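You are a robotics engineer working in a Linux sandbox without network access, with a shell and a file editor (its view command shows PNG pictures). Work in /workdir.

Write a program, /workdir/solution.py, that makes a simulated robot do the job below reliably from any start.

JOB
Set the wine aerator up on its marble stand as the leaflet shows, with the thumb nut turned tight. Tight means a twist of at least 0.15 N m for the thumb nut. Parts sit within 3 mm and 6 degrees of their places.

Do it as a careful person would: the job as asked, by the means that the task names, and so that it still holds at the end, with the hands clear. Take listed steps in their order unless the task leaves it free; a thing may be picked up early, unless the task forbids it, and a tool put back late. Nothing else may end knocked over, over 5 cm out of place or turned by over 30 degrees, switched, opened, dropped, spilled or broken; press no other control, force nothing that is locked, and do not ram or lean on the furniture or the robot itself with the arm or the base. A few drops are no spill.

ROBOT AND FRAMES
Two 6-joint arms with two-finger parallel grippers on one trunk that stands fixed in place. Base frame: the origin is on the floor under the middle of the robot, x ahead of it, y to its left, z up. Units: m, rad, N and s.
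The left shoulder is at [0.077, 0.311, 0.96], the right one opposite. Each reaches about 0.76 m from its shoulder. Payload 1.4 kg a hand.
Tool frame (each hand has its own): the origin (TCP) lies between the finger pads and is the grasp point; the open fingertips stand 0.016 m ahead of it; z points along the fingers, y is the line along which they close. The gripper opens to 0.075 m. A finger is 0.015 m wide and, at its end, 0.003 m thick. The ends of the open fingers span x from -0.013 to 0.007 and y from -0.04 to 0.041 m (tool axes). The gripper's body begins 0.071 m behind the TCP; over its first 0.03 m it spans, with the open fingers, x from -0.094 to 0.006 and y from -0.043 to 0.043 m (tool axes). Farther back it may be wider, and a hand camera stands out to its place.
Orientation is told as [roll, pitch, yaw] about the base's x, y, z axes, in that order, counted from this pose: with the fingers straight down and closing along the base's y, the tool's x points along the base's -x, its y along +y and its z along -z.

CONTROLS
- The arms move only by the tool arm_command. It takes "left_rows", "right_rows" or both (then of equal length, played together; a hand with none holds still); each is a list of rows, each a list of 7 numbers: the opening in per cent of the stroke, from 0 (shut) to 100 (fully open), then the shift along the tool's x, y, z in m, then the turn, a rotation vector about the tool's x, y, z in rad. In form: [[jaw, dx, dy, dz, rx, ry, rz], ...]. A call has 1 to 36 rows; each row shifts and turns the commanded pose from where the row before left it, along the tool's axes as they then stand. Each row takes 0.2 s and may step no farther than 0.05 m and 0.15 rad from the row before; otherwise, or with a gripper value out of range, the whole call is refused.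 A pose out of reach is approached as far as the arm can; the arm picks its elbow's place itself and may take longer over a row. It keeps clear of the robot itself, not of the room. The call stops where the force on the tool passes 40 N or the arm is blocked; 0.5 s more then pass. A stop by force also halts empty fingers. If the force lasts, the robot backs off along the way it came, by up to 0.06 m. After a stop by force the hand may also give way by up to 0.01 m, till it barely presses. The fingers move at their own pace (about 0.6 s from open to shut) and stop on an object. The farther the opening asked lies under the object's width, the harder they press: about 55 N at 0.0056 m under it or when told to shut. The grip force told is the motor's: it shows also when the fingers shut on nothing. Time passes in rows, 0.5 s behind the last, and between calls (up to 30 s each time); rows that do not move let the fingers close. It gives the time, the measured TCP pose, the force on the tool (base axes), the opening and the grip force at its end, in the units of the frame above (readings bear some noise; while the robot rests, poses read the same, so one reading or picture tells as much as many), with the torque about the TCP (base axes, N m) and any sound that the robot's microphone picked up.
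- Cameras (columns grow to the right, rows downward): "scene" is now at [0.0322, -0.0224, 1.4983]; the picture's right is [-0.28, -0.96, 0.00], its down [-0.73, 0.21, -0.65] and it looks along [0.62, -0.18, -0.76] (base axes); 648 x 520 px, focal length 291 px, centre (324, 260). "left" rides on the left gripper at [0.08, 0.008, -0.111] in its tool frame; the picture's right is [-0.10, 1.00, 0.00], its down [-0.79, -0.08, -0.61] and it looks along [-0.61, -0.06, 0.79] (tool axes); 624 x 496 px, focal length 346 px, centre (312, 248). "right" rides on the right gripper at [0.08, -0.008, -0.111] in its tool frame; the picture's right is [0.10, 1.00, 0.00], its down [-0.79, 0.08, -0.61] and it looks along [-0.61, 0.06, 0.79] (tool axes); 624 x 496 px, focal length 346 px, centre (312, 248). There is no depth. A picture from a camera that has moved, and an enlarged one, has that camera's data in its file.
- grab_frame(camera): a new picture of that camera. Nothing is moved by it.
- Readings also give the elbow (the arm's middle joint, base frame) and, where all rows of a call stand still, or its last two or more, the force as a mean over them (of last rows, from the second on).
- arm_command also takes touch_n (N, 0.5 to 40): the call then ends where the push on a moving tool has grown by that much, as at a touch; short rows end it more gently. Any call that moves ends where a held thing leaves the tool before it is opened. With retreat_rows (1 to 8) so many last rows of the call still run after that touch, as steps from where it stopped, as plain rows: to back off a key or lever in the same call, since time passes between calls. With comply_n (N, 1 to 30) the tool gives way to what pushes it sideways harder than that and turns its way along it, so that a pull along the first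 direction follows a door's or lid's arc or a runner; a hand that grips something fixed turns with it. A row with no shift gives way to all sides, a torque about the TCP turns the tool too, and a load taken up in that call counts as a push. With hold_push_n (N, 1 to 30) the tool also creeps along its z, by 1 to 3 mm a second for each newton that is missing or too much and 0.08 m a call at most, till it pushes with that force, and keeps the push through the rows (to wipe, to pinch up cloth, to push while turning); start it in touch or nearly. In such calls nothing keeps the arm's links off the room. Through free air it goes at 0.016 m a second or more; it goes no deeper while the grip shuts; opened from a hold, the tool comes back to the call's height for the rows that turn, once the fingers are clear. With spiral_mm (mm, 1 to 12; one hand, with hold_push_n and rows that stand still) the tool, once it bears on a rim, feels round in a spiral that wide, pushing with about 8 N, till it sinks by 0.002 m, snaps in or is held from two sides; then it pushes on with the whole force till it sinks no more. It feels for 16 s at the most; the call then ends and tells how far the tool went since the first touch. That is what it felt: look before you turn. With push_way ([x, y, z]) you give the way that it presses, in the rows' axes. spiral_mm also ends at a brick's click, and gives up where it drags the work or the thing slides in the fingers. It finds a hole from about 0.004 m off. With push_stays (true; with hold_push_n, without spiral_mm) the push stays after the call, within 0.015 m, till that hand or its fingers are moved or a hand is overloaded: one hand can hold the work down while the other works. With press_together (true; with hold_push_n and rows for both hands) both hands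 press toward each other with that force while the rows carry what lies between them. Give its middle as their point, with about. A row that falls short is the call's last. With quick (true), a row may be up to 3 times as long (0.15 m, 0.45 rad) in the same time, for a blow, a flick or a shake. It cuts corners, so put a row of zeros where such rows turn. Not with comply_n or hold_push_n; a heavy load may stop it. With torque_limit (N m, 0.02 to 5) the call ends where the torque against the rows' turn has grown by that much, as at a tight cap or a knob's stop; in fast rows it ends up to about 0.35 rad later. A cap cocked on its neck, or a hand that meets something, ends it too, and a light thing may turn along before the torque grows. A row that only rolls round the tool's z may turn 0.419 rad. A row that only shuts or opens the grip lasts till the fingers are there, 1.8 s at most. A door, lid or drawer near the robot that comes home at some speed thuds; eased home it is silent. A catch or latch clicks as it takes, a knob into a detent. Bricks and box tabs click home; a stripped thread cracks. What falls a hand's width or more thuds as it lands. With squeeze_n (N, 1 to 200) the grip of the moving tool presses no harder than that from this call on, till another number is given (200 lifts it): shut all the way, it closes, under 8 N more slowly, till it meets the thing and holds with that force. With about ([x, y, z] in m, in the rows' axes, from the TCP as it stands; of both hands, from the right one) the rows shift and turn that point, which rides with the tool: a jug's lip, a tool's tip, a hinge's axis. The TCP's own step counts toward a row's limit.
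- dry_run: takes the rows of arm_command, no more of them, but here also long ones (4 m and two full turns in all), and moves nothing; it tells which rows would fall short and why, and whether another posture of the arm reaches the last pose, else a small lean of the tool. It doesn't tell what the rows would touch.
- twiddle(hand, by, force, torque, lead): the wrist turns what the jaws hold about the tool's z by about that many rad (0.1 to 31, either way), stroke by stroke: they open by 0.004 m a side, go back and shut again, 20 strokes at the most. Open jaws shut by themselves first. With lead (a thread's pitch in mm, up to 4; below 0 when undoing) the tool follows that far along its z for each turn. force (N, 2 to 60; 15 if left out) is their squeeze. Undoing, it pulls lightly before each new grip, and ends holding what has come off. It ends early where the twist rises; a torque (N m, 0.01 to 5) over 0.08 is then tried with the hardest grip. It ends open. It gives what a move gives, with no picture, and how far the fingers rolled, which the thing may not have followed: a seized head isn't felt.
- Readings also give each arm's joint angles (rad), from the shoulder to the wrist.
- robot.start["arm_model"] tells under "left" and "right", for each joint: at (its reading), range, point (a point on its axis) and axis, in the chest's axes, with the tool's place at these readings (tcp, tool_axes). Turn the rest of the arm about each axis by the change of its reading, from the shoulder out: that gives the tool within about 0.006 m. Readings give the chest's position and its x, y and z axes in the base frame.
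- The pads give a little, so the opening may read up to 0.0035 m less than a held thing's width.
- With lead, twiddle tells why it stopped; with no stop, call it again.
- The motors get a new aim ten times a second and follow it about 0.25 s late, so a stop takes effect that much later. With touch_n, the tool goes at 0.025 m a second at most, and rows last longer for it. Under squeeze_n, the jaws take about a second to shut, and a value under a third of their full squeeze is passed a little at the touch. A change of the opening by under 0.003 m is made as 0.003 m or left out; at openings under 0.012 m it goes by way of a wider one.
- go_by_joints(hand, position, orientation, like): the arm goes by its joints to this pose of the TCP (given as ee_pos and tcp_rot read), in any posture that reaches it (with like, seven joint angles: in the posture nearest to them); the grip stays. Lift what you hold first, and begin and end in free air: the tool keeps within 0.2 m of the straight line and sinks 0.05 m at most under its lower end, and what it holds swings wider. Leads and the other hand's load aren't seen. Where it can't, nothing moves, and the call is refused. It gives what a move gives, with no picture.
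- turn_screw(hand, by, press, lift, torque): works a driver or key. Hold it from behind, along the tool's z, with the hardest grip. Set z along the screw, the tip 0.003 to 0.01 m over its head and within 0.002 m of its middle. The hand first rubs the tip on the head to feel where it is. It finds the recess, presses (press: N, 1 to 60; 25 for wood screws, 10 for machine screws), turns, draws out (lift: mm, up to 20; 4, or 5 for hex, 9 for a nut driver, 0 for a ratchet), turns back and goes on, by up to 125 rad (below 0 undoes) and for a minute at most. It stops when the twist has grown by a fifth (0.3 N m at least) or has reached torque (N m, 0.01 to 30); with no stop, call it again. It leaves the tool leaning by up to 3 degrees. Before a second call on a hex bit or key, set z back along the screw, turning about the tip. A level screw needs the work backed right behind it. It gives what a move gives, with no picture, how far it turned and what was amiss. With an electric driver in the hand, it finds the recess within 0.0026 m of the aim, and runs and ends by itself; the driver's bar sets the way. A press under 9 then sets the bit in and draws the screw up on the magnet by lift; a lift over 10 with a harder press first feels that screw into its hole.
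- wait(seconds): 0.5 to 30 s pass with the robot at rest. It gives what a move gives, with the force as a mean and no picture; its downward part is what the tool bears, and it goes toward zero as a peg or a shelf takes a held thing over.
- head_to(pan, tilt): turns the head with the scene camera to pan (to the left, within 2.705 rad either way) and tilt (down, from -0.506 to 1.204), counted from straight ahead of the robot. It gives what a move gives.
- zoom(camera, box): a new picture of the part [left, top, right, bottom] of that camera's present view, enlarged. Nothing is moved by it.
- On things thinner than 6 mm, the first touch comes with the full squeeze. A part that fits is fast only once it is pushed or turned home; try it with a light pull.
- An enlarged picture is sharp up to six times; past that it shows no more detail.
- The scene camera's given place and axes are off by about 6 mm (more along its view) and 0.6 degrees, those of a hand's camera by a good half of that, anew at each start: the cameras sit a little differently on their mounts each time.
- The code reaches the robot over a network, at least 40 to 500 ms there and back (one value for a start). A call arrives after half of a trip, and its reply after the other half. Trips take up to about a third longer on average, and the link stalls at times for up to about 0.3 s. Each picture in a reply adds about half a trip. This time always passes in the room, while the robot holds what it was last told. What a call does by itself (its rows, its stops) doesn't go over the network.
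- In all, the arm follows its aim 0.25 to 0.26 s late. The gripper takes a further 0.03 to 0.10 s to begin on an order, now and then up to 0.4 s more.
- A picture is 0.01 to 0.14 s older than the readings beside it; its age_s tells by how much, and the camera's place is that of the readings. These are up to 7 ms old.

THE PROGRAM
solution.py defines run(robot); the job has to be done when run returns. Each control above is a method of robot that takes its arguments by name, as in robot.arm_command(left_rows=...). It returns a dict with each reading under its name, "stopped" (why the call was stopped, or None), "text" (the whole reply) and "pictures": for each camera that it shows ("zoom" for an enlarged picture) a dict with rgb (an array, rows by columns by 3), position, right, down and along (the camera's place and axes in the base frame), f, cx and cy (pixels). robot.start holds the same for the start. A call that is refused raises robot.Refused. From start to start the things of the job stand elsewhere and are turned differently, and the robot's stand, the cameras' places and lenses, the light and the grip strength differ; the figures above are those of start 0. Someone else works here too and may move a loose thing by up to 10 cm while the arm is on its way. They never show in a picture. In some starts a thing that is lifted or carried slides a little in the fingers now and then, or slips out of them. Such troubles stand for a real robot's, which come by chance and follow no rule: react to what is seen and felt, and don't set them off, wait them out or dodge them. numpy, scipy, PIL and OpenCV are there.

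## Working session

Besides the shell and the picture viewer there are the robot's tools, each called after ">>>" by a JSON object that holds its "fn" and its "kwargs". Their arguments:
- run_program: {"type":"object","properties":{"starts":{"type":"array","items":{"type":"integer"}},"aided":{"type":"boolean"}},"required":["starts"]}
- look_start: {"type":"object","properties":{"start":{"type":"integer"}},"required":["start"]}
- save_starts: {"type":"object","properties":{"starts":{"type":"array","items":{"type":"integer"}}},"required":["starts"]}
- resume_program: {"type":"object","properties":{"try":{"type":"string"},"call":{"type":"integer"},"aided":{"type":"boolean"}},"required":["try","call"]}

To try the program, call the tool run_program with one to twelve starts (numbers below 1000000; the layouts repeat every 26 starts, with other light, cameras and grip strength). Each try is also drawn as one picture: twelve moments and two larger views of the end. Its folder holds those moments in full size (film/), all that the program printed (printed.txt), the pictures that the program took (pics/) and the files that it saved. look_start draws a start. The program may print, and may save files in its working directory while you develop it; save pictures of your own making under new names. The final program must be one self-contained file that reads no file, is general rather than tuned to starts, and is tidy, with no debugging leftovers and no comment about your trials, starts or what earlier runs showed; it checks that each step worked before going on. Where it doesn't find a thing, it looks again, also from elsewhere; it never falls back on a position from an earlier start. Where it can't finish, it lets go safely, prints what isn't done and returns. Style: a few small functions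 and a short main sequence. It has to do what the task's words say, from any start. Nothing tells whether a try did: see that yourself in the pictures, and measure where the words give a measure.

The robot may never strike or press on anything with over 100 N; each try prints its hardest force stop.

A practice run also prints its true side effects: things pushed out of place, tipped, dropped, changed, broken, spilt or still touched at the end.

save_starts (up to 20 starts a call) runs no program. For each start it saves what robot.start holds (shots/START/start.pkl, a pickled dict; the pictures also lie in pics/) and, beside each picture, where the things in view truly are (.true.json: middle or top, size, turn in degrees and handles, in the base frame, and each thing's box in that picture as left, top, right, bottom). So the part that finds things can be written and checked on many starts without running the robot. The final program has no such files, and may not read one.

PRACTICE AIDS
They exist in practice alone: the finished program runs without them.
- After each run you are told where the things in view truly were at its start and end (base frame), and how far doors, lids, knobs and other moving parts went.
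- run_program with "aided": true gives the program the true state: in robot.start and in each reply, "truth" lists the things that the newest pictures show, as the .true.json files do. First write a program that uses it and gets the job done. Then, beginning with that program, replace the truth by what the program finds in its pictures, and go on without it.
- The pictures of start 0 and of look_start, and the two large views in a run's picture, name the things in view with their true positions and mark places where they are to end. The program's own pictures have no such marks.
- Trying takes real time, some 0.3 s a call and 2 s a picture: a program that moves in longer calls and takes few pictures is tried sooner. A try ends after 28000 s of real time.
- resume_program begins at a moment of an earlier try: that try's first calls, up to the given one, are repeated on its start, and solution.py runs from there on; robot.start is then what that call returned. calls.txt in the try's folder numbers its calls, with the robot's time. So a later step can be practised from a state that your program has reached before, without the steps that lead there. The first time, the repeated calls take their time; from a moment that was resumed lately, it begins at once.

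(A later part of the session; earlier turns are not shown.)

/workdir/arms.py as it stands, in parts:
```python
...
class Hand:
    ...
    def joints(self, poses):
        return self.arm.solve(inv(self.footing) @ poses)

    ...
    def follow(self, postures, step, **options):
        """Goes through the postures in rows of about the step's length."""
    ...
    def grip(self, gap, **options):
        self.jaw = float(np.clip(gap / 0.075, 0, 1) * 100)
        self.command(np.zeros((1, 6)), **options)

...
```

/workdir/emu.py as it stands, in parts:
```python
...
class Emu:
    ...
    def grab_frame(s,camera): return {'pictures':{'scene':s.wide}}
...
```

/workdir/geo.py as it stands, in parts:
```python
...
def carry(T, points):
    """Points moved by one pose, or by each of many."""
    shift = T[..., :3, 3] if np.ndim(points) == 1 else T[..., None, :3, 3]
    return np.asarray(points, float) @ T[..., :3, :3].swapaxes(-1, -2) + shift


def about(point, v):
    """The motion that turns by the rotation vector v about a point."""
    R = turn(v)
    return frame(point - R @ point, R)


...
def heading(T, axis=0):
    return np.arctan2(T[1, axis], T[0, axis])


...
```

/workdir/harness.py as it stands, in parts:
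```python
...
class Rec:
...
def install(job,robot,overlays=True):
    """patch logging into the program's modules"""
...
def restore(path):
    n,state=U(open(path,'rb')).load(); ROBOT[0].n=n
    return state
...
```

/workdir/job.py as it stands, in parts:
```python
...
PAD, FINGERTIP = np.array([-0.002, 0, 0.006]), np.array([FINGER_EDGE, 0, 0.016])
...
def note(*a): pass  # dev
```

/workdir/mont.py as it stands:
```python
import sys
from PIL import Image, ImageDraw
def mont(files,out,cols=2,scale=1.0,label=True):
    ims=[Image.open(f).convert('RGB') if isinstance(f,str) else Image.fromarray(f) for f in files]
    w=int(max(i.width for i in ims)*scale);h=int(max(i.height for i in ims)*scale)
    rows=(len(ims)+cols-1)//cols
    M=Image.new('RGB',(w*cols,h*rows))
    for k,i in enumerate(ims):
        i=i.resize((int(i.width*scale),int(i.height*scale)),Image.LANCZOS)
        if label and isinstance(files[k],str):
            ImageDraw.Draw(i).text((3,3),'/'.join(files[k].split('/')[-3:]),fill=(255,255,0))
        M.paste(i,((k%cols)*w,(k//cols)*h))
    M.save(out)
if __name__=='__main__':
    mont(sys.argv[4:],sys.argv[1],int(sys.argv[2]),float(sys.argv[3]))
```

View /workdir/start0/pics/000_scene.png

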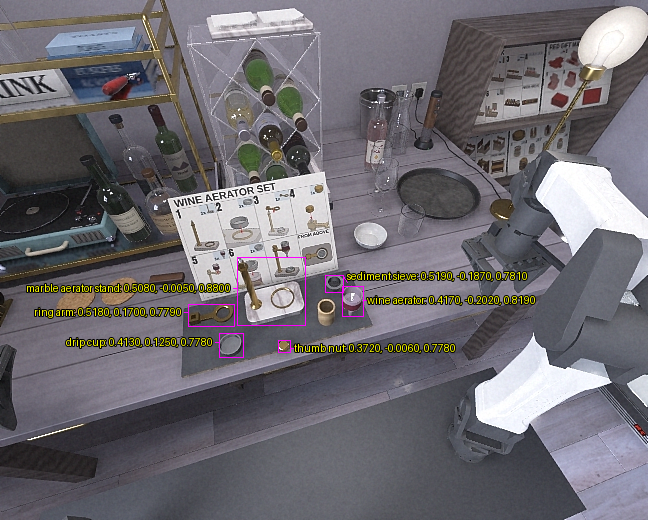

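```bash
cd /workdir && cat runs/012_start0/solution.py; ls runs/012_start0/ov runs/012_start0/pics | tr '\n' ' '; head -40 runs/012_start0/trace.txt | cut -c1-200; tail -25 runs/012_start0/trace.txt | cut -c1-200
```

```text
import sys; sys.path.insert(0,'/workdir')
import job, harness, traceback
from job import *
from harness import Rec, install, save, restore, truth_error, note
def where(cell,hand,tag):
    nut=cell.nut
    m=examine(cell,hand,{nut:(0.001,0.02),cell.stand:(0.0005,0.004)},False)
    o=offset(spun_like(nut,place_of(cell,nut),nut.pose),nut.pose)
    T=harness.ROBOT[0].truth;t=T.get('thumb nut',{});s=T['marble aerator stand']
    note('NUT',tag,o,t.get('centre'),t.get('yaw'),t.get('tilt'),'stand',s['centre'],s['yaw'],s['tilt'],m)
    return o[2]
def run(robot):
    robot=Rec(robot); install(job,robot)
    try:
        cell,hand=restore('/workdir/runs/009_start0/ck_nutover.pkl'); nut=cell.nut; cell.ring_arm.local=cell.ring_arm.place
        hand.slide(align(cell,hand,nut,0.011,(0.0005,0.004)),0.003,0.001)
        hand.slide(align(cell,hand,nut,0.0065,(0.0005,0.004)),0.003,0.0015); h=where(cell,hand,'on')
        G=stroke_of(cell,hand); note('stroke',len(G),G[0],G[-1])
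        def near(): return np.argmin([norm(offset(hand.pose,place_of(cell,nut)@g)[3:]) for g in G])
        k0=near(); note('k0',k0)
        c=place_of(cell,nut)[:3,3]
        hand.follow(hand.joints(np.array([about(c,-UP*t)@hand.pose for t in np.linspace(0,0.8,10)])),0.03)
        for k in range(34):
            nut.put(nut.pose,cell.stand); hand.load=None
            hand.grip(0.04); h=where(cell,hand,f'open {k}')
            if h<0.0012 and k: save(f'nut{k}',cell,hand,G)
            P=lifted(place_of(cell,nut),h)@G
            hand.follow(hand.joints(P[:near()+1][::-1]),0.033); hand.slide(P[0],0.005,0.001)
            hand.grip(0,squeeze_n=30)
            P=lifted(P,-np.linspace(0,0.0008,len(P)))
            why=hand.follow(hand.joints(P),0.03,torque_limit=0.2)
            if why or h<0.0003: break
        h=where(cell,hand,f'end')
    except Exception: note(traceback.format_exc()); print(traceback.format_exc()[-300:])
runs/012_start0/ov: 0119.jpg 0123.jpg 0125.jpg 0128.jpg 0134.jpg 0140.jpg 0148.jpg 0156.jpg 0164.jpg 0171.jpg 0179.jpg 0185.jpg 0191.jpg 0198.jpg 0205.jpg 0211.jpg 0217.jpg 0225.jpg 0233.jpg 0239.jpg 0245.jpg 0252.jpg  runs/012_start0/pics: 144_zoom.json 144_zoom.png 145_zoom.json 145_zoom.png 149_zoom.json 149_zoom.png 151_zoom.json 151_zoom.png 155_zoom.json 155_zoom.png 162_zoom.json 162_zoom.png 169_zoom.json 169_zoom.png 178_zoom.json 178_zoom.png 187_zoom.json 187_zoom.png 196_zoom.json 196_zoom.png 204_zoom.json 204_zoom.png 213_zoom.json 213_zoom.png 220_zoom.json 220_zoom.png 227_zoom.json 227_zoom.png 235_zoom.json 235_zoom.png 243_zoom.json 243_zoom.png 249_zoom.json 249_zoom.png 256_zoom.json 256_zoom.png 265_zoom.json 265_zoom.png 274_zoom.json 274_zoom.png 280_zoom.json 280_zoom.png 287_zoom.json 287_zoom.png 295_zoom.json 295_zoom.png [119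 171s]     fit left 1 stand0.84 arm0.57 nut0.92 sway [ 0.1 -0.   0. ]mm [-0. -0.  0.]deg
[120 174s]       move left 1 d [ 2.  -0.4  2.1]mm [-0.2 -0.1  0.1]deg F [ 2.2 -1.7  1.9] T [ 0.04  0.09 -0.03] gap 0.0266 
[121 175s]       move left 1 d [1.2 0.9 1. ]mm [-0.1 -0.2 -0.1]deg F [ 7.5 -4.   4.1] T [ 0.    0.08 -0.01] gap 0.0266 
[122 176s]       move left 1 d [-0.8  0.5 -2.1]mm [-0.2  0.  -0. ]deg F [-2.6  1.9 -4.7] T [-0.11 -0.05 -0.03] gap 0.0266 
[123 176s]     fit left 1 stand0.70 arm0.40 nut0.92 sway [ 0.2  0.6 -0.3]mm [0.  0.1 0.1]deg
[124 178s]       move left 2 d [ 3.7 -0.4  3.4]mm [-0.1  0.5  0.1]deg F [ 8.  -4.   1.5] T [ 0.13 -0.02  0.1 ] gap 0.0269 
[125 178s]     fit left 1 stand0.71 arm0.45 nut0.79 sway [-0.  -0.2  0.3]mm [-0. -0.  0.]deg
[125 178s] NUT on [0.2 0.  7.2]mm [-0.2 -0.3  0. ]deg [0.508, 0.045, 0.995] 178 0 stand [0.508, -0.005, 0.88] -90 0 []
[125 178s] stroke 25 p[ 3.  -5.2 19.4] yaw-59.7 tilt126.0 p[-6.  -0.  19.4] yaw-179.7 tilt126.0
[125 178s] k0 9
[126 182s]       move left 7 d [-0.3  6.1  1.4]mm [29.4 -1.  35.2]deg F [-8.2  1.6 -6.9] T [-0.05 -0.09  0.11] gap 0.0266 
[127 183s]       move left 1 d [0. 0. 0.]mm [0. 0. 0.]deg F [-6.6  1.8 -2.6] T [ 0.   -0.03  0.08] gap 0.0396 
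[128 183s]     fit left 1 stand0.76 arm0.28 nut0.23 sway [ 0.7 -1.5  0.4]mm [-0.1 -0.1 -0. ]deg
[128 183s] NUT open 0 [0.4 0.2 6.1]mm [ 0.1 -0.2 -0. ]deg [0.508, 0.045, 0.995] 133 0 stand [0.508, -0.005, 0.88] -90 0 [<job.Part object at 0x7fe06d9fe270>]
[129 188s]       move left 14 d [ 10.6 -15.1   4.2]mm [-73.  -10.6 -54.7]deg F [-6.1  8.7 -2.9] T [-0.07  0.1  -0.08] gap 0.0396 
[130 189s]       move left 1 d [-1.   0.3 -0.5]mm [-0.8 -0.3 -0.5]deg F [-5.6  8.4 -4.1] T [-0.08  0.06 -0.09] gap 0.0396 
[131 190s]       move left 1 d [0. 0. 0.]mm [0. 0. 0.]deg F [-4.5  7.6  0. ] T [-0.18 -0.21 -0.02] gap 0.0269 
[132 196s]       move left 18 d [-3.9 17.7  1.6]mm [96.4 -3.6 71.9]deg F [-11.9   0.3  -2.4] T [-0.01 -0.19  0.09] gap 0.0269 
[133 198s]       move left 1 d [0. 0. 0.]mm [0. 0. 0.]deg F [-1.7 -1.5 -0.5] T [ 0.09 -0.02  0.07] gap 0.0401 
[134 198s]     fit left 1 stand0.31 arm0.08 nut0.62 sway [ 0.5 -1.4 -0.2]mm [-0.  -0.2 -0.2]deg
[134 198s] NUT open 1 [0.4 0.2 6.1]mm [ 0.1 -0.2 -0. ]deg [0.508, 0.05, 0.995] 13 0 stand [0.513, 0.0, 0.88] -85 0 [<arms.Thing object at 0x7fe06dab1e50>]
[135 203s]       move left 16 d [  0.8 -17.6   2.7]mm [-95.8   3.  -71.6]deg F [-6.   7.9 -2.5] T [-0.11  0.03 -0.06] gap 0.0401 
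[136 204s]       move left 1 d [-0.8  2.   1.2]mm [-0.8 -0.6 -0.2]deg F [-1.   3.3 -1.4] T [-0.01  0.02 -0.05] gap 0.0401 
[137 205s]       move left 1 d [0. 0. 0.]mm [0. 0. 0.]deg F [ 4.4 -6.   2.6] T [ 0.06 -0.01  0.01] gap 0.0269 
[138 211s]       move left 18 d [-3.7 13.4  0.9]mm [97.4 -3.6 71. ]deg F [-12.2   3.1  -5.5] T [ 0.12 -0.29  0.11] gap 0.0269 
[139 212s]       move left 1 d [0. 0. 0.]mm [0. 0. 0.]deg F [-6.3  1.1 -2.7] T [ 0.11 -0.01  0.05] gap 0.0398 
[140 212s]     fit left 1 stand0.28 arm0.12 nut0.89 sway [ 0.7 -1.6 -0.2]mm [-0.1 -0.1 -0.1]deg
[140 212s] NUT open 2 [0.4 0.2 6.1]mm [ 0.1 -0.2 -0. ]deg [0.509, 0.05, 0.994] -106 0 stand [0.513, 0.0, 0.88] -85 0 [<arms.Thing object at 0x7fe06dab1e50>]
[141 217s]       move left 16 d [  2.2 -18.1   0.2]mm [-96.    3.7 -71.9]deg F [-5.6  8.6 -3.6] T [-0.03  0.07 -0.04] gap 0.0398 
[142 218s]       move left 1 d [1.5 2.5 0.2]mm [-0.9 -0.1  0.3]deg F [ 3.  -3.2  2.6] T [-0.07  0.06  0.01] gap 0.0398 
[143 219s]       move left 1 d [-1.7  0.9 -0.1]mm [ 0.5 -0.3 -0.1]deg F [ 7.8 -8.5  3.9] T [ 0.    0.11 -0.02] gap 0.0398 
[144 220s]       move left 1 d [-1.6 -0.7 -0.4]mm [ 0.3 -0.2 -0. ]deg F [ 7.  -7.2  1.8] T [-0.02  0.08 -0.05] gap 0.0398 
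[145 222s]       move left 1 d [0. 0. 0.]mm [0. 0. 0.]deg F [-2.1  2.8 -0.1] T [ 0.03 -0.05  0.1 ] gap 0.0274 
[146 226s]       move left 18 d [-3.4 14.1  2.3]mm [96.7 -3.2 70.7]deg F [-13.4   3.7  -3.2] T [ 0.09 -0.3   0.1 ] gap 0.0274 
[147 228s]       move left 1 d [0. 0. 0.]mm [0. 0. 0.]deg F [ 2.3 -0.6  0.7] T [0.11 0.05 0.06] gap 0.0403 
[148 228s]     fit left 1 stand0.23 arm0.11 nut0.97 sway [ 0.2 -1.7  0.3]mm [-0.1 -0.2 -0.2]deg
[148 228s] NUT open 3 [0.4 0.2 6.1]mm [ 0.1 -0.2 -0. ]deg [0.509, 0.05, 0.994] 136 0 stand [0.513, 0.0, 0.88] -85 0 [<arms.Thing object at 0x7fe06dab1e50>]
[149 233s]       move left 16 d [  1.5 -18.6   0.3]mm [-95.8   4.2 -71.8]deg F [-7.2  9.2 -4. ] T [-0.05 -0.03 -0.02] gap 0.0403 
[150 234s]       move left 1 d [2.1 3.2 0.6]mm [-0.8 -0.1  0.2]deg F [-0.1  0.1  0.8] T [-0.03  0.07  0.  ] gap 0.0403 
[151 235s]       move left 1 d [-0.3  0.9  0.9]mm [ 0.1 -0.1  0. ]deg F [ 5.  -5.4  2.2] T [-0.04  0.06 -0.02] gap 0.0403 
[232 419s]       move left 1 d [0. 0. 0.]mm [0. 0. 0.]deg F [-5.8  0.3 -2.8] T [ 0.05 -0.03  0.1 ] gap 0.0398 
[233 419s]     fit left 1 stand0.12 arm0.06 nut0.10 sway [ 0.6  0.3 -0.7]mm [ 0.  -0.2 -0. ]deg
[233 419s] NUT open 15 [0.4 0.2 6.1]mm [ 0.1 -0.2 -0. ]deg [0.512, 0.048, 0.989] 158 0 stand [0.515, -0.001, 0.88] -86 0 [<job.Part object at 0x7fe06d9fe270>, <arms.Thing object at 0x7fe06dab1e50>]
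[234 424s]       move left 16 d [  1.7 -17.7   1.6]mm [-95.7   3.3 -71.5]deg F [-5.4  7.5 -3.6] T [-0.08  0.01 -0.07] gap 0.0398 
[235 425s]       move left 2 d [0.4 2.9 1.3]mm [-1.  -0.4 -0.2]deg F [-5.8  9.6 -3.1] T [-0.04  0.   -0.03] gap 0.0398 
[236 427s]       move left 1 d [0. 0. 0.]mm [0. 0. 0.]deg F [ 5.8 -7.   2.8] T [-0.01  0.09  0.02] gap 0.0269 
[237 433s]       move left 18 d [-3.1 16.5  1. ]mm [96.8 -3.3 71.5]deg F [-0.4  0.4 -0.4] T [ 0.18 -0.13  0.14] gap 0.0269 
[238 434s]       move left 1 d [0. 0. 0.]mm [0. 0. 0.]deg F [ 7.  -1.1  2.1] T [ 0.08 -0.01  0.05] gap 0.0401 
[239 434s]     fit left 1 stand0.06 arm0.05 nut0.10 sway [ 0.3  0.5 -0.4]mm [-0.1 -0.   0. ]deg
[239 434s] NUT open 16 [0.4 0.2 6.1]mm [ 0.1 -0.2 -0. ]deg [0.511, 0.049, 0.989] 38 0 stand [0.515, -0.001, 0.88] -86 0 [<job.Part object at 0x7fe06d9fe270>, <arms.Thing object at 0x7fe06dab1e50>]
[240 439s]       move left 16 d [ -1.3 -16.3   0.6]mm [-95.9   3.  -71.2]deg F [-6.1  8.3 -3.7] T [-0.08  0.03 -0.04] gap 0.0401 
[241 440s]       move left 2 d [2.3 3.  2.1]mm [-1.2 -0.2 -0.1]deg F [-2.4  3.1 -1.1] T [-0.02  0.04 -0.05] gap 0.0401 
[242 442s]       move left 1 d [0. 0. 0.]mm [0. 0. 0.]deg F [-4.6  6.3 -0.5] T [ 0.   -0.14  0.01] gap 0.0269 
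[243 448s]       move left 18 d [-2.4 16.5  1.9]mm [96.8 -3.6 71.6]deg F [-10.4   1.9  -1.5] T [ 0.12 -0.19  0.11] gap 0.0269 
[244 449s]       move left 1 d [0. 0. 0.]mm [0. 0. 0.]deg F [2.1 0.4 1. ] T [ 0.11 -0.01  0.03] gap 0.0398 
[245 449s]     fit left 1 stand0.10 arm0.06 nut0.16 sway [-0.6 -0.1 -0.2]mm [-0.   0.1 -0. ]deg
[245 449s] NUT open 17 [0.4 0.2 6.1]mm [ 0.1 -0.2 -0. ]deg [0.511, 0.048, 0.988] -80 0 stand [0.515, -0.001, 0.88] -86 0 [<job.Part object at 0x7fe06d9fe270>, <arms.Thing object at 0x7fe06dab1e50>]
[246 454s]       move left 16 d [ -0.4 -17.5   0.8]mm [-95.8   3.1 -71.5]deg F [-5.6  8.5 -3.3] T [-0.03  0.02 -0.07] gap 0.0398 
[247 456s]       move left 1 d [-0.7  2.4  1.7]mm [-1.1 -0.3 -0.1]deg F [-7.2  9.4 -3.3] T [-0.1   0.03 -0.02] gap 0.0398 
[248 457s]       move left 1 d [-0.7  1.   0.4]mm [ 0.1 -0.3  0.2]deg F [ 6.1 -8.2  2.7] T [-0.02  0.04 -0.03] gap 0.0398 
[249 458s]       move left 1 d [-2.3 -1.2 -1.4]mm [ 0.2 -0.  -0.1]deg F [-4.7  5.8 -3.7] T [-0.1  -0.01 -0.01] gap 0.0398 
[250 459s]       move left 1 d [0. 0. 0.]mm [0. 0. 0.]deg F [ 2.4 -2.1  0.5] T [-0.03  0.04  0.02] gap 0.0269 
[251 465s]       move left 18 d [-0.6 16.1  3. ]mm [96.5 -3.2 71.4]deg F [ 9.  -1.3  4.8] T [ 0.06  0.09 -0.04] gap 0.0266 stopped in row 18 (left hand): the torque grew by the amount asked; the comma
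[252 465s]     fit left 1 stand0.20 arm0.08 nut0.15 sway [ 0.9  2.  -0.3]mm [-0.1  0.   0.1]deg
[252 465s] NUT end [0.4 0.2 6.1]mm [ 0.1 -0.2 -0. ]deg [0.512, 0.048, 0.988] 175 0 stand [0.515, -0.002, 0.88] -86 0 [<job.Part object at 0x7fe06d9fe270>, <arms.Thing object at 0x7fe06dab1e50>]
```

```bash
cd /workdir && python3 mont.py tmp/m.png 3 0.7 runs/012_start0/ov/0119.jpg runs/012_start0/ov/0125.jpg runs/012_start0/ov/0128.jpg runs/012_start0/ov/0134.jpg runs/009_start0/ov/0102.jpg runs/009_start0/ov/0083.jpg; cat runs/012_start0/printed.txt | tail -20
```

```text
  STOPPED call 251 stopped in row 18 (left hand): the torque grew by the amount asked; the commanded pose is now the measured one
```

View /workdir/tmp/m.png

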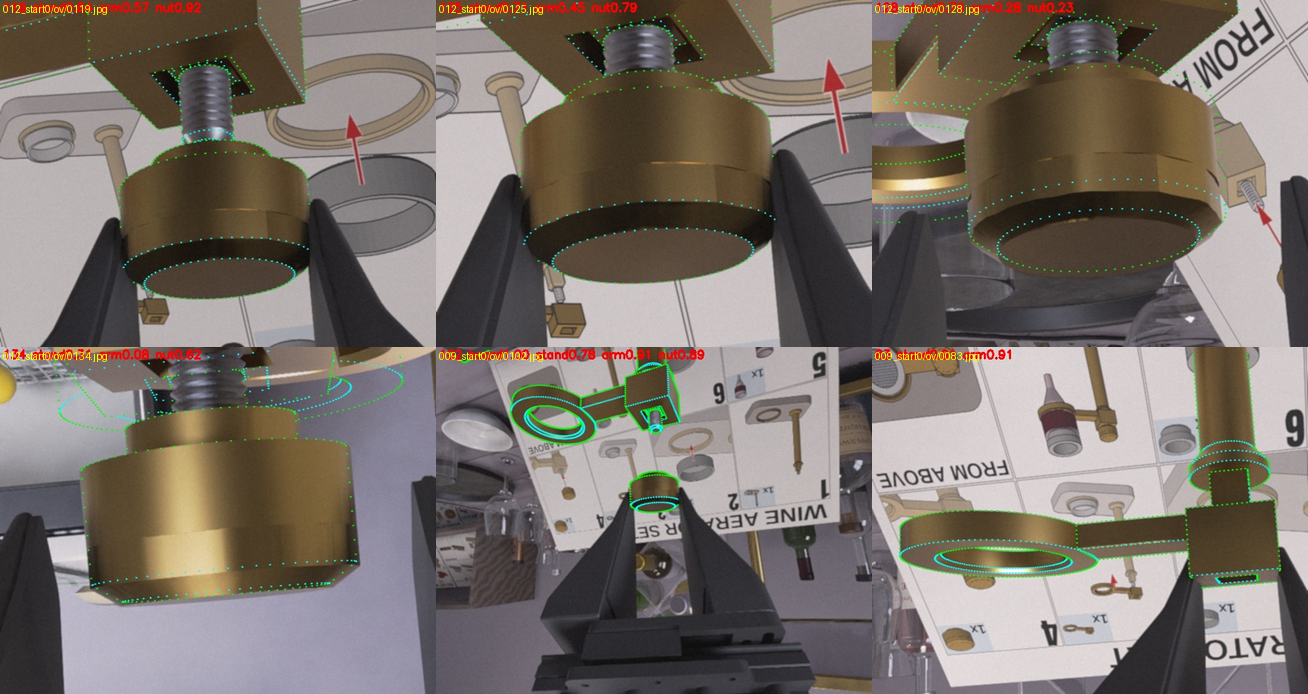

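```bash
cd /workdir && cat > solution.py <<'EOF'
import sys; sys.path.insert(0,'/workdir')
import job, harness, traceback
from job import *
from harness import Rec, install, save, restore, truth_error, note
def run(robot):
    robot=Rec(robot); install(job,robot)
    try:
        cell,hand=restore('/workdir/runs/009_start0/ck_nutover.pkl'); hand.note(robot.start); hand.load=None; hand.jaw=0
        def tr(tag):
            robot.grab_frame(camera='left'); T=robot.truth; t=T['thumb nut']; s=T['marble aerator stand']
            note('TRUTH',tag,t['centre'],t['yaw'],'stand',s['centre'],s['yaw'],s['tilt'],'tool',np.degrees(heading(hand.pose,2)))
        def swing(a,step=0.02,**k):
            c=carry(hand.pose,PAD)
            return hand.follow(hand.joints(np.array([about(c,-UP*t)@hand.pose for t in np.linspace(0,np.radians(a),12)[1:]])),step,**k)
        tr('0')
        swing(70,torque_limit=0.2); tr('70')
        hand.grip(0.04); tr('open')
        swing(-70,0.03); hand.grip(0,squeeze_n=30); tr('regrip')
        for k in range(18):
            swing(6,0.01); tr(f'{k}')
        hand.grip(0.04); tr('open')
    except Exception: note(traceback.format_exc()); print(traceback.format_exc()[-300:])
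EOF
```

```text
(no output)
```

>>> {"fn": "resume_program", "kwargs": {"try": "runs/012_start0", "call": 250, "aided": true}}

```text
start 0: the program ran to its end; ended at 511 s after 46 calls; force stops 0; side effects: none; picture: runs/014_start0/film.png
truly, at the start (base frame, m): marble aerator stand middle [0.508, -0.005, 0.88], turned -90.0 degrees; drip cup middle [0.413, 0.125, 0.778], turned -90.0 degrees; ring arm middle [0.518, 0.17, 0.779], turned -90.0 degrees; wine aerator middle [0.417, -0.202, 0.819], turned 158.0 degrees; sediment sieve middle [0.519, -0.187, 0.781], turned 6.0 degrees; thumb nut middle [0.372, -0.006, 0.778], turned 147.0 degrees
truly, at the end (base frame, m): marble aerator stand middle [0.515, -0.002, 0.88], turned -86.0 degrees; drip cup middle [0.516, -0.027, 0.798], turned -116.0 degrees; ring arm middle [0.515, 0.004, 0.969], turned -86.0 degrees; wine aerator middle [0.417, -0.203, 0.819], turned 158.0 degrees; sediment sieve middle [0.519, -0.188, 0.781], turned 6.0 degrees; thumb nut middle [0.512, 0.048, 0.988], turned 171.0 degrees; aerator leaflet middle [0.678, -0.01, 0.893], turned -90.0 degrees; black work board middle [0.469, -0.001, 0.796], turned -90.0 degrees; screw cap middle [0.812, -0.027, 0.975], turned 90.0 degrees; screw cap middle [0.803, -0.027, 1.127], turned 90.0 degrees; foil capsule middle [0.834, -0.103, 1.051], turned 90.0 degrees; middle table drawer middle [0.563, 0.0, 0.639], slid to 0.0 (shut 0.0, open 0.33); record brush middle [0.69, 0.3, 0.771], turned -98.0 degrees; foil capsule middle [0.819, -0.18, 0.978], turned 90.0 degrees; screw cap middle [0.812, -0.18, 1.126], turned 90.0 degrees; booklet middle [0.916, 0.078, 0.855], turned 0.0 degrees
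truly, parts that move: middle table drawer slides from 0 (shut) to 330 (open) mm: 0 at the start, 0 to 0 on the way, 0 at the end
```

```bash
cd /workdir && cut -c1-230 runs/014_start0/trace.txt | sed 's/      move left//; s/stopped in row/STOP/' 
```

```text
[119 459s] TRUTH 0 [0.511, 0.048, 0.988] -80 stand [0.515, -0.001, 0.88] -86 0 tool 30.36
[120 465s]  16 d [-7.1 10.3 -2.2]mm [56.4 -2.6 41.6]deg F [-5.3  2.1 -0.9] T [0.01 0.13 0.03] gap 0.0269 
[121 465s] TRUTH 70 [0.512, 0.048, 0.988] -148 stand [0.515, -0.001, 0.88] -86 0 tool -38.5
[122 467s]  1 d [0. 0. 0.]mm [0. 0. 0.]deg F [ 0.1 -1.2  0.7] T [0.04 0.04 0.04] gap 0.0398 
[123 467s] TRUTH open [0.512, 0.048, 0.988] -148 stand [0.515, -0.001, 0.88] -86 0 tool -39.28
[124 470s]  11 d [  6.6 -10.5   2.9]mm [-56.4   2.6 -41.6]deg F [-4.9  7.5 -2.7] T [-0.06  0.06 -0.08] gap 0.0398 
[125 472s]  1 d [0. 0. 0.]mm [0. 0. 0.]deg F [ 5.8 -6.9  2.7] T [0.08 0.15 0.01] gap 0.0271 
[126 472s] TRUTH regrip [0.512, 0.048, 0.988] -148 stand [0.515, -0.001, 0.88] -86 0 tool 30.18
[127 474s]  3 d [-1.2  0.7 -0.5]mm [ 4.9 -0.2  3.5]deg F [ 5.4 -6.4  2.7] T [-0.09 -0.05  0.07] gap 0.0271 
[128 474s] TRUTH 0 [0.512, 0.048, 0.988] -153 stand [0.515, -0.001, 0.88] -86 0 tool 25.34
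[129 476s]  3 d [-1.1  0.8 -0.5]mm [ 4.9 -0.2  3.5]deg F [ 8.1 -8.   2.7] T [ 0.07 -0.04  0.12] gap 0.0271 
[130 476s] TRUTH 1 [0.512, 0.048, 0.988] -160 stand [0.515, -0.001, 0.88] -86 0 tool 19.13
[131 478s]  3 d [-1.   0.8 -0.4]mm [ 4.9 -0.2  3.5]deg F [-4.1  4.2 -4.7] T [ 0.   -0.14  0.1 ] gap 0.0271 
[132 478s] TRUTH 2 [0.512, 0.048, 0.988] -166 stand [0.515, -0.002, 0.88] -86 0 tool 13.25
[133 480s]  3 d [-0.9  0.9 -0.3]mm [ 4.9 -0.3  3.5]deg F [ 6.1 -7.5  1.6] T [0.08 0.03 0.1 ] gap 0.0271 
[134 480s] TRUTH 3 [0.511, 0.048, 0.988] -172 stand [0.515, -0.002, 0.88] -86 0 tool 6.988
[135 482s]  3 d [-0.8  0.9 -0.3]mm [ 4.8 -0.3  3.5]deg F [ 6.1 -5.6  0.6] T [0.14 0.05 0.11] gap 0.0271 
[136 482s] TRUTH 4 [0.511, 0.048, 0.988] -177 stand [0.515, -0.002, 0.88] -86 0 tool 1.42
[137 484s]  3 d [-0.7  0.9 -0.2]mm [ 4.8 -0.2  3.6]deg F [ 7.5 -7.   0.2] T [0.06 0.04 0.27] gap 0.0271 
[138 484s] TRUTH 5 [0.511, 0.048, 0.988] 178 stand [0.515, -0.002, 0.88] -86 0 tool -4.324
[139 486s]  3 d [-0.6  1.  -0.2]mm [ 4.8 -0.2  3.6]deg F [ 4.7 -3.5  1.3] T [0.11 0.08 0.16] gap 0.0269 
[140 486s] TRUTH 6 [0.511, 0.048, 0.988] 178 stand [0.515, -0.002, 0.88] -86 0 tool -10.55
[141 488s]  3 d [-0.4  1.  -0.1]mm [ 4.8 -0.2  3.6]deg F [ 2.1 -2.6  0.9] T [0.13 0.05 0.28] gap 0.0266 
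[142 488s] TRUTH 7 [0.511, 0.048, 0.988] 177 stand [0.515, -0.002, 0.88] -86 0 tool -16.06
[143 490s]  3 d [-0.3  1.  -0. ]mm [ 4.8 -0.2  3.6]deg F [ 5.6 -4.9  0.8] T [0.03 0.1  0.39] gap 0.0266 
[144 490s] TRUTH 8 [0.512, 0.048, 0.988] 174 stand [0.515, -0.002, 0.88] -86 0 tool -21.71
[145 492s]  3 d [-0.2  1.   0. ]mm [ 4.8 -0.2  3.6]deg F [ 3.1 -2.6 -0.5] T [-0.05  0.06  0.28] gap 0.0269 
[146 492s] TRUTH 9 [0.512, 0.048, 0.988] 172 stand [0.515, -0.002, 0.88] -86 0 tool -27.97
[147 494s]  3 d [-0.1  1.   0.1]mm [ 4.8 -0.2  3.6]deg F [-4.2  1.7 -3.6] T [-0.12 -0.03  0.28] gap 0.0269 
[148 494s] TRUTH 10 [0.512, 0.048, 0.988] 172 stand [0.515, -0.002, 0.88] -86 0 tool -33.96
[149 496s]  3 d [0.1 1.  0.2]mm [ 4.8 -0.1  3.6]deg F [-4.7  1.7 -3.8] T [-0.13 -0.01  0.22] gap 0.0266 
[150 496s] TRUTH 11 [0.512, 0.048, 0.988] 172 stand [0.515, -0.002, 0.88] -86 0 tool -39.77
[151 498s]  3 d [0.2 1.  0.2]mm [ 4.8 -0.2  3.6]deg F [-2.4  0.3 -3. ] T [-0.09  0.14  0.25] gap 0.0269 
[152 498s] TRUTH 12 [0.511, 0.048, 0.988] 171 stand [0.515, -0.002, 0.88] -86 0 tool -45.7
[153 500s]  3 d [0.3 0.9 0.3]mm [ 4.8 -0.1  3.6]deg F [-9.1  3.3 -3.7] T [ 0.02 -0.09  0.41] gap 0.0266 
[154 500s] TRUTH 13 [0.512, 0.048, 0.988] 171 stand [0.515, -0.002, 0.88] -86 0 tool -51.66
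[155 502s]  3 d [0.4 0.9 0.4]mm [ 4.8 -0.1  3.7]deg F [-7.8  3.7 -2.6] T [-0.02  0.02  0.19] gap 0.0264 
[156 502s] TRUTH 14 [0.512, 0.048, 0.988] 171 stand [0.515, -0.002, 0.88] -86 0 tool -57.77
[157 504s]  3 d [0.5 0.9 0.4]mm [ 4.7 -0.1  3.7]deg F [-7.7  2.5 -3.9] T [-0.01 -0.05  0.26] gap 0.0264 
[158 504s] TRUTH 15 [0.512, 0.048, 0.988] 171 stand [0.515, -0.002, 0.88] -86 0 tool -63.3
[159 506s]  3 d [0.6 0.9 0.5]mm [ 4.7 -0.2  3.7]deg F [-8.7  1.9 -3.5] T [0.03 0.01 0.24] gap 0.0264 
[160 506s] TRUTH 16 [0.512, 0.048, 0.988] 171 stand [0.515, -0.002, 0.88] -86 0 tool -69.27
[161 509s]  3 d [0.7 0.8 0.6]mm [ 4.7 -0.1  3.7]deg F [0.3 2.1 1.3] T [0.08 0.16 0.17] gap 0.0259 
[162 509s] TRUTH 17 [0.512, 0.048, 0.988] 171 stand [0.515, -0.002, 0.88] -86 0 tool -75.46
[163 510s]  1 d [0. 0. 0.]mm [0. 0. 0.]deg F [-2.6  0.2  0.1] T [0.09 0.1  0.09] gap 0.0398 
[164 510s] TRUTH open [0.512, 0.048, 0.988] 171 stand [0.515, -0.002, 0.88] -86 0 tool -76.1
```

```bash
cd /workdir && tail -3 runs/014_start0/calls.txt | cut -c1-150; python3 - <<'EOF'
s=open('solution.py').read()
a=s.index("        tr('0')"); b=s.index("    except")
s=s[:a]+'''        tr('0')
        swing(70,torque_limit=0.2); tr('70')
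        hand.grip(0.04)
        swing(-70,0.03); hand.grip(0,squeeze_n=200); tr('regrip'); note(robot.last['left_gripper_force'])
        swing(24,0.01); tr('24')
        for k in range(20):
            swing(4,0.01); note(robot.last['text'][-200:] if 'crack' in robot.last['text'] or 'ound' in robot.last['text'] else ''); tr(f'{k}')
        hand.grip(0.04); tr('open')
'''+s[b:]
open('solution.py','w').write(s)
EOF
```

```text
294 509.1 s grab_frame
295 510.5 s arm_command
296 510.9 s grab_frame
```

>>> {"fn": "resume_program", "kwargs": {"try": "runs/012_start0", "call": 250, "aided": true}}

```text
start 0: the program ran to its end; ended at 514 s after 51 calls; force stops 0; side effects: none; picture: runs/015_start0/film.png
truly, at the start (base frame, m): marble aerator stand middle [0.508, -0.005, 0.88], turned -90.0 degrees; drip cup middle [0.413, 0.125, 0.778], turned -90.0 degrees; ring arm middle [0.518, 0.17, 0.779], turned -90.0 degrees; wine aerator middle [0.417, -0.202, 0.819], turned 158.0 degrees; sediment sieve middle [0.519, -0.187, 0.781], turned 6.0 degrees; thumb nut middle [0.372, -0.006, 0.778], turned 147.0 degrees
truly, at the end (base frame, m): marble aerator stand middle [0.515, -0.002, 0.88], turned -86.0 degrees; drip cup middle [0.516, -0.027, 0.798], turned -116.0 degrees; ring arm middle [0.515, 0.004, 0.969], turned -87.0 degrees; wine aerator middle [0.417, -0.203, 0.819], turned 158.0 degrees; sediment sieve middle [0.519, -0.188, 0.781], turned 6.0 degrees; thumb nut middle [0.512, 0.048, 0.988], turned 159.0 degrees; aerator leaflet middle [0.678, -0.01, 0.893], turned -90.0 degrees; black work board middle [0.469, -0.001, 0.796], turned -90.0 degrees; screw cap middle [0.812, -0.027, 0.975], turned 90.0 degrees; screw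 cap middle [0.803, -0.027, 1.127], turned 90.0 degrees; foil capsule middle [0.834, -0.103, 1.051], turned 90.0 degrees; middle table drawer middle [0.563, 0.0, 0.639], slid to 0.0 (shut 0.0, open 0.33); record brush middle [0.69, 0.3, 0.771], turned -98.0 degrees; foil capsule middle [0.819, -0.18, 0.978], turned 90.0 degrees; screw cap middle [0.812, -0.18, 1.126], turned 90.0 degrees; booklet middle [0.916, 0.078, 0.855], turned 0.0 degrees
truly, parts that move: middle table drawer slides from 0 (shut) to 330 (open) mm: 0 at the start, 0 to 0 on the way, 0 at the end
```

```bash
cd /workdir && cut -c1-230 runs/015_start0/trace.txt | sed 's/      move left.*deg F/ F/; s/stopped in row/STOP/; s/\[0.51., 0.048, 0.988\]//' | grep -v '\] $' | paste - - | cut -c1-220
```

```text
[119 459s] TRUTH 0  -80 stand [0.515, -0.001, 0.88] -86 0 tool 30.36	[120 466s]  F [-6.3  2.5 -4.9] T [-0.03 -0.15  0.1 ] gap 0.0269 
[121 466s] TRUTH 70  -148 stand [0.515, -0.002, 0.88] -86 0 tool -38.49	[122 467s]  F [-0.3 -1.1 -0.2] T [0.04 0.02 0.04] gap 0.0398 
[123 470s]  F [-7.   8.9 -3.4] T [-0.09 -0.04  0.01] gap 0.0398 	[124 472s]  F [-2.3  2.8 -0.4] T [-0.04  0.05  0.  ] gap 0.0266 
[125 472s] TRUTH regrip  -148 stand [0.515, -0.001, 0.88] -86 0 tool 30.1	[125 472s] 55.1
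[126 475s]  F [ 4.4 -4.3  2. ] T [-0.04  0.03  0.13] gap 0.0264 	[127 475s] TRUTH 24  -171 stand [0.515, -0.002, 0.88] -86 0 tool 7.709
[128 477s]  F [ 2.9 -4.3  1.4] T [-0.01  0.04  0.11] gap 0.0264 	[129 477s] TRUTH 0  -176 stand [0.515, -0.002, 0.88] -86 0 tool 3.423
[130 479s]  F [ 3.7 -4.8  2. ] T [-0.02  0.01  0.11] gap 0.0266 	[131 479s] TRUTH 1  -179 stand [0.515, -0.002, 0.88] -86 0 tool -0.3474
[132 481s]  F [ 3.6 -3.9  2.9] T [0.02 0.03 0.19] gap 0.0266 	[133 481s] TRUTH 2  177 stand [0.515, -0.002, 0.88] -86 0 tool -4.144
[134 482s]  F [ 3.7 -3.7  1.1] T [0.1  0.02 0.28] gap 0.0266 	[135 482s] TRUTH 3  173 stand [0.515, -0.002, 0.88] -86 0 tool -8.25
[136 484s]  F [ 3.3 -4.1  2.1] T [0.08 0.05 0.35] gap 0.0266 	[137 484s] TRUTH 4  170 stand [0.515, -0.002, 0.88] -86 0 tool -11.68
[138 486s]  F [ 2.8 -2.7  1.4] T [-0.08  0.08  0.23] gap 0.0264 	[139 486s] TRUTH 5  170 stand [0.515, -0.002, 0.88] -86 0 tool -15.97
[140 488s]  F [-3.7  1.5 -4.8] T [-0.05 -0.1   0.45] gap 0.0264 	[141 488s] TRUTH 6  170 stand [0.515, -0.002, 0.88] -86 0 tool -19.65
[142 490s]  F [ 3.1 -3.3  2.9] T [0.01 0.15 0.52] gap 0.0264 	[143 490s] TRUTH 7  168 stand [0.515, -0.002, 0.88] -86 0 tool -23.25
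[144 492s]  F [ 4.6 -5.5 -1.4] T [ 0.   -0.09  0.69] gap 0.0264 	[145 492s] TRUTH 8  165 stand [0.515, -0.002, 0.88] -86 0 tool -27.11
[146 493s]  F [-3.1 -0.3 -3.4] T [-0.04 -0.06  0.59] gap 0.0264 	[147 493s] TRUTH 9  163 stand [0.515, -0.002, 0.88] -86 0 tool -31.01
[148 495s]  F [ 1.2 -2.9 -0.3] T [-0.01  0.12  0.63] gap 0.0264 	[149 495s] TRUTH 10  162 stand [0.515, -0.002, 0.88] -86 0 tool -34.86
[150 497s]  F [-4.5  1.7 -3.4] T [-0.06  0.07  0.54] gap 0.0266 	[151 497s] TRUTH 11  161 stand [0.515, -0.002, 0.88] -86 0 tool -39.27
[152 499s]  F [-6.7  1.5 -3.8] T [-0.09 -0.02  0.42] gap 0.0264 	[153 499s] TRUTH 12  161 stand [0.515, -0.002, 0.88] -86 0 tool -43.16
[154 500s]  F [-4.9  1.4 -5.2] T [-0.03  0.    0.29] gap 0.0264 	[155 500s] TRUTH 13  161 stand [0.515, -0.002, 0.88] -86 0 tool -47.45
[156 502s]  F [-5.2  1.9 -3.5] T [-0.08 -0.04  0.32] gap 0.0264 	[157 502s] TRUTH 14  161 stand [0.515, -0.001, 0.88] -86 0 tool -51.21
[158 504s]  F [-6.6  0.8 -3.4] T [-0.02 -0.01  0.4 ] gap 0.0264 	[159 504s] TRUTH 15  160 stand [0.515, -0.001, 0.88] -86 0 tool -54.99
[160 506s]  F [-6.5  0.7 -3.2] T [-0.03  0.03  0.49] gap 0.0264 	[161 506s] TRUTH 16  160 stand [0.515, -0.001, 0.88] -86 0 tool -59.06
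[162 508s]  F [-5.4  1.4 -2.9] T [ 0.03 -0.06  0.58] gap 0.0264 	[163 508s] TRUTH 17  159 stand [0.515, -0.001, 0.88] -86 0 tool -63.13
[164 509s]  F [-7.4  1.9 -3.4] T [0.01 0.06 0.44] gap 0.0264 	[165 509s] TRUTH 18  159 stand [0.515, -0.001, 0.88] -86 0 tool -67.33
[166 511s]  F [ 4.9 -0.4  4.6] T [0.   0.28 0.27] gap 0.0262 	[167 511s] TRUTH 19  159 stand [0.515, -0.002, 0.88] -86 0 tool -71.62
[168 513s]  F [-0.6  0.7 -0.6] T [0.02 0.03 0.09] gap 0.0401 	[169 513s] TRUTH open  159 stand [0.515, -0.002, 0.88] -86 0 tool -72.72
```

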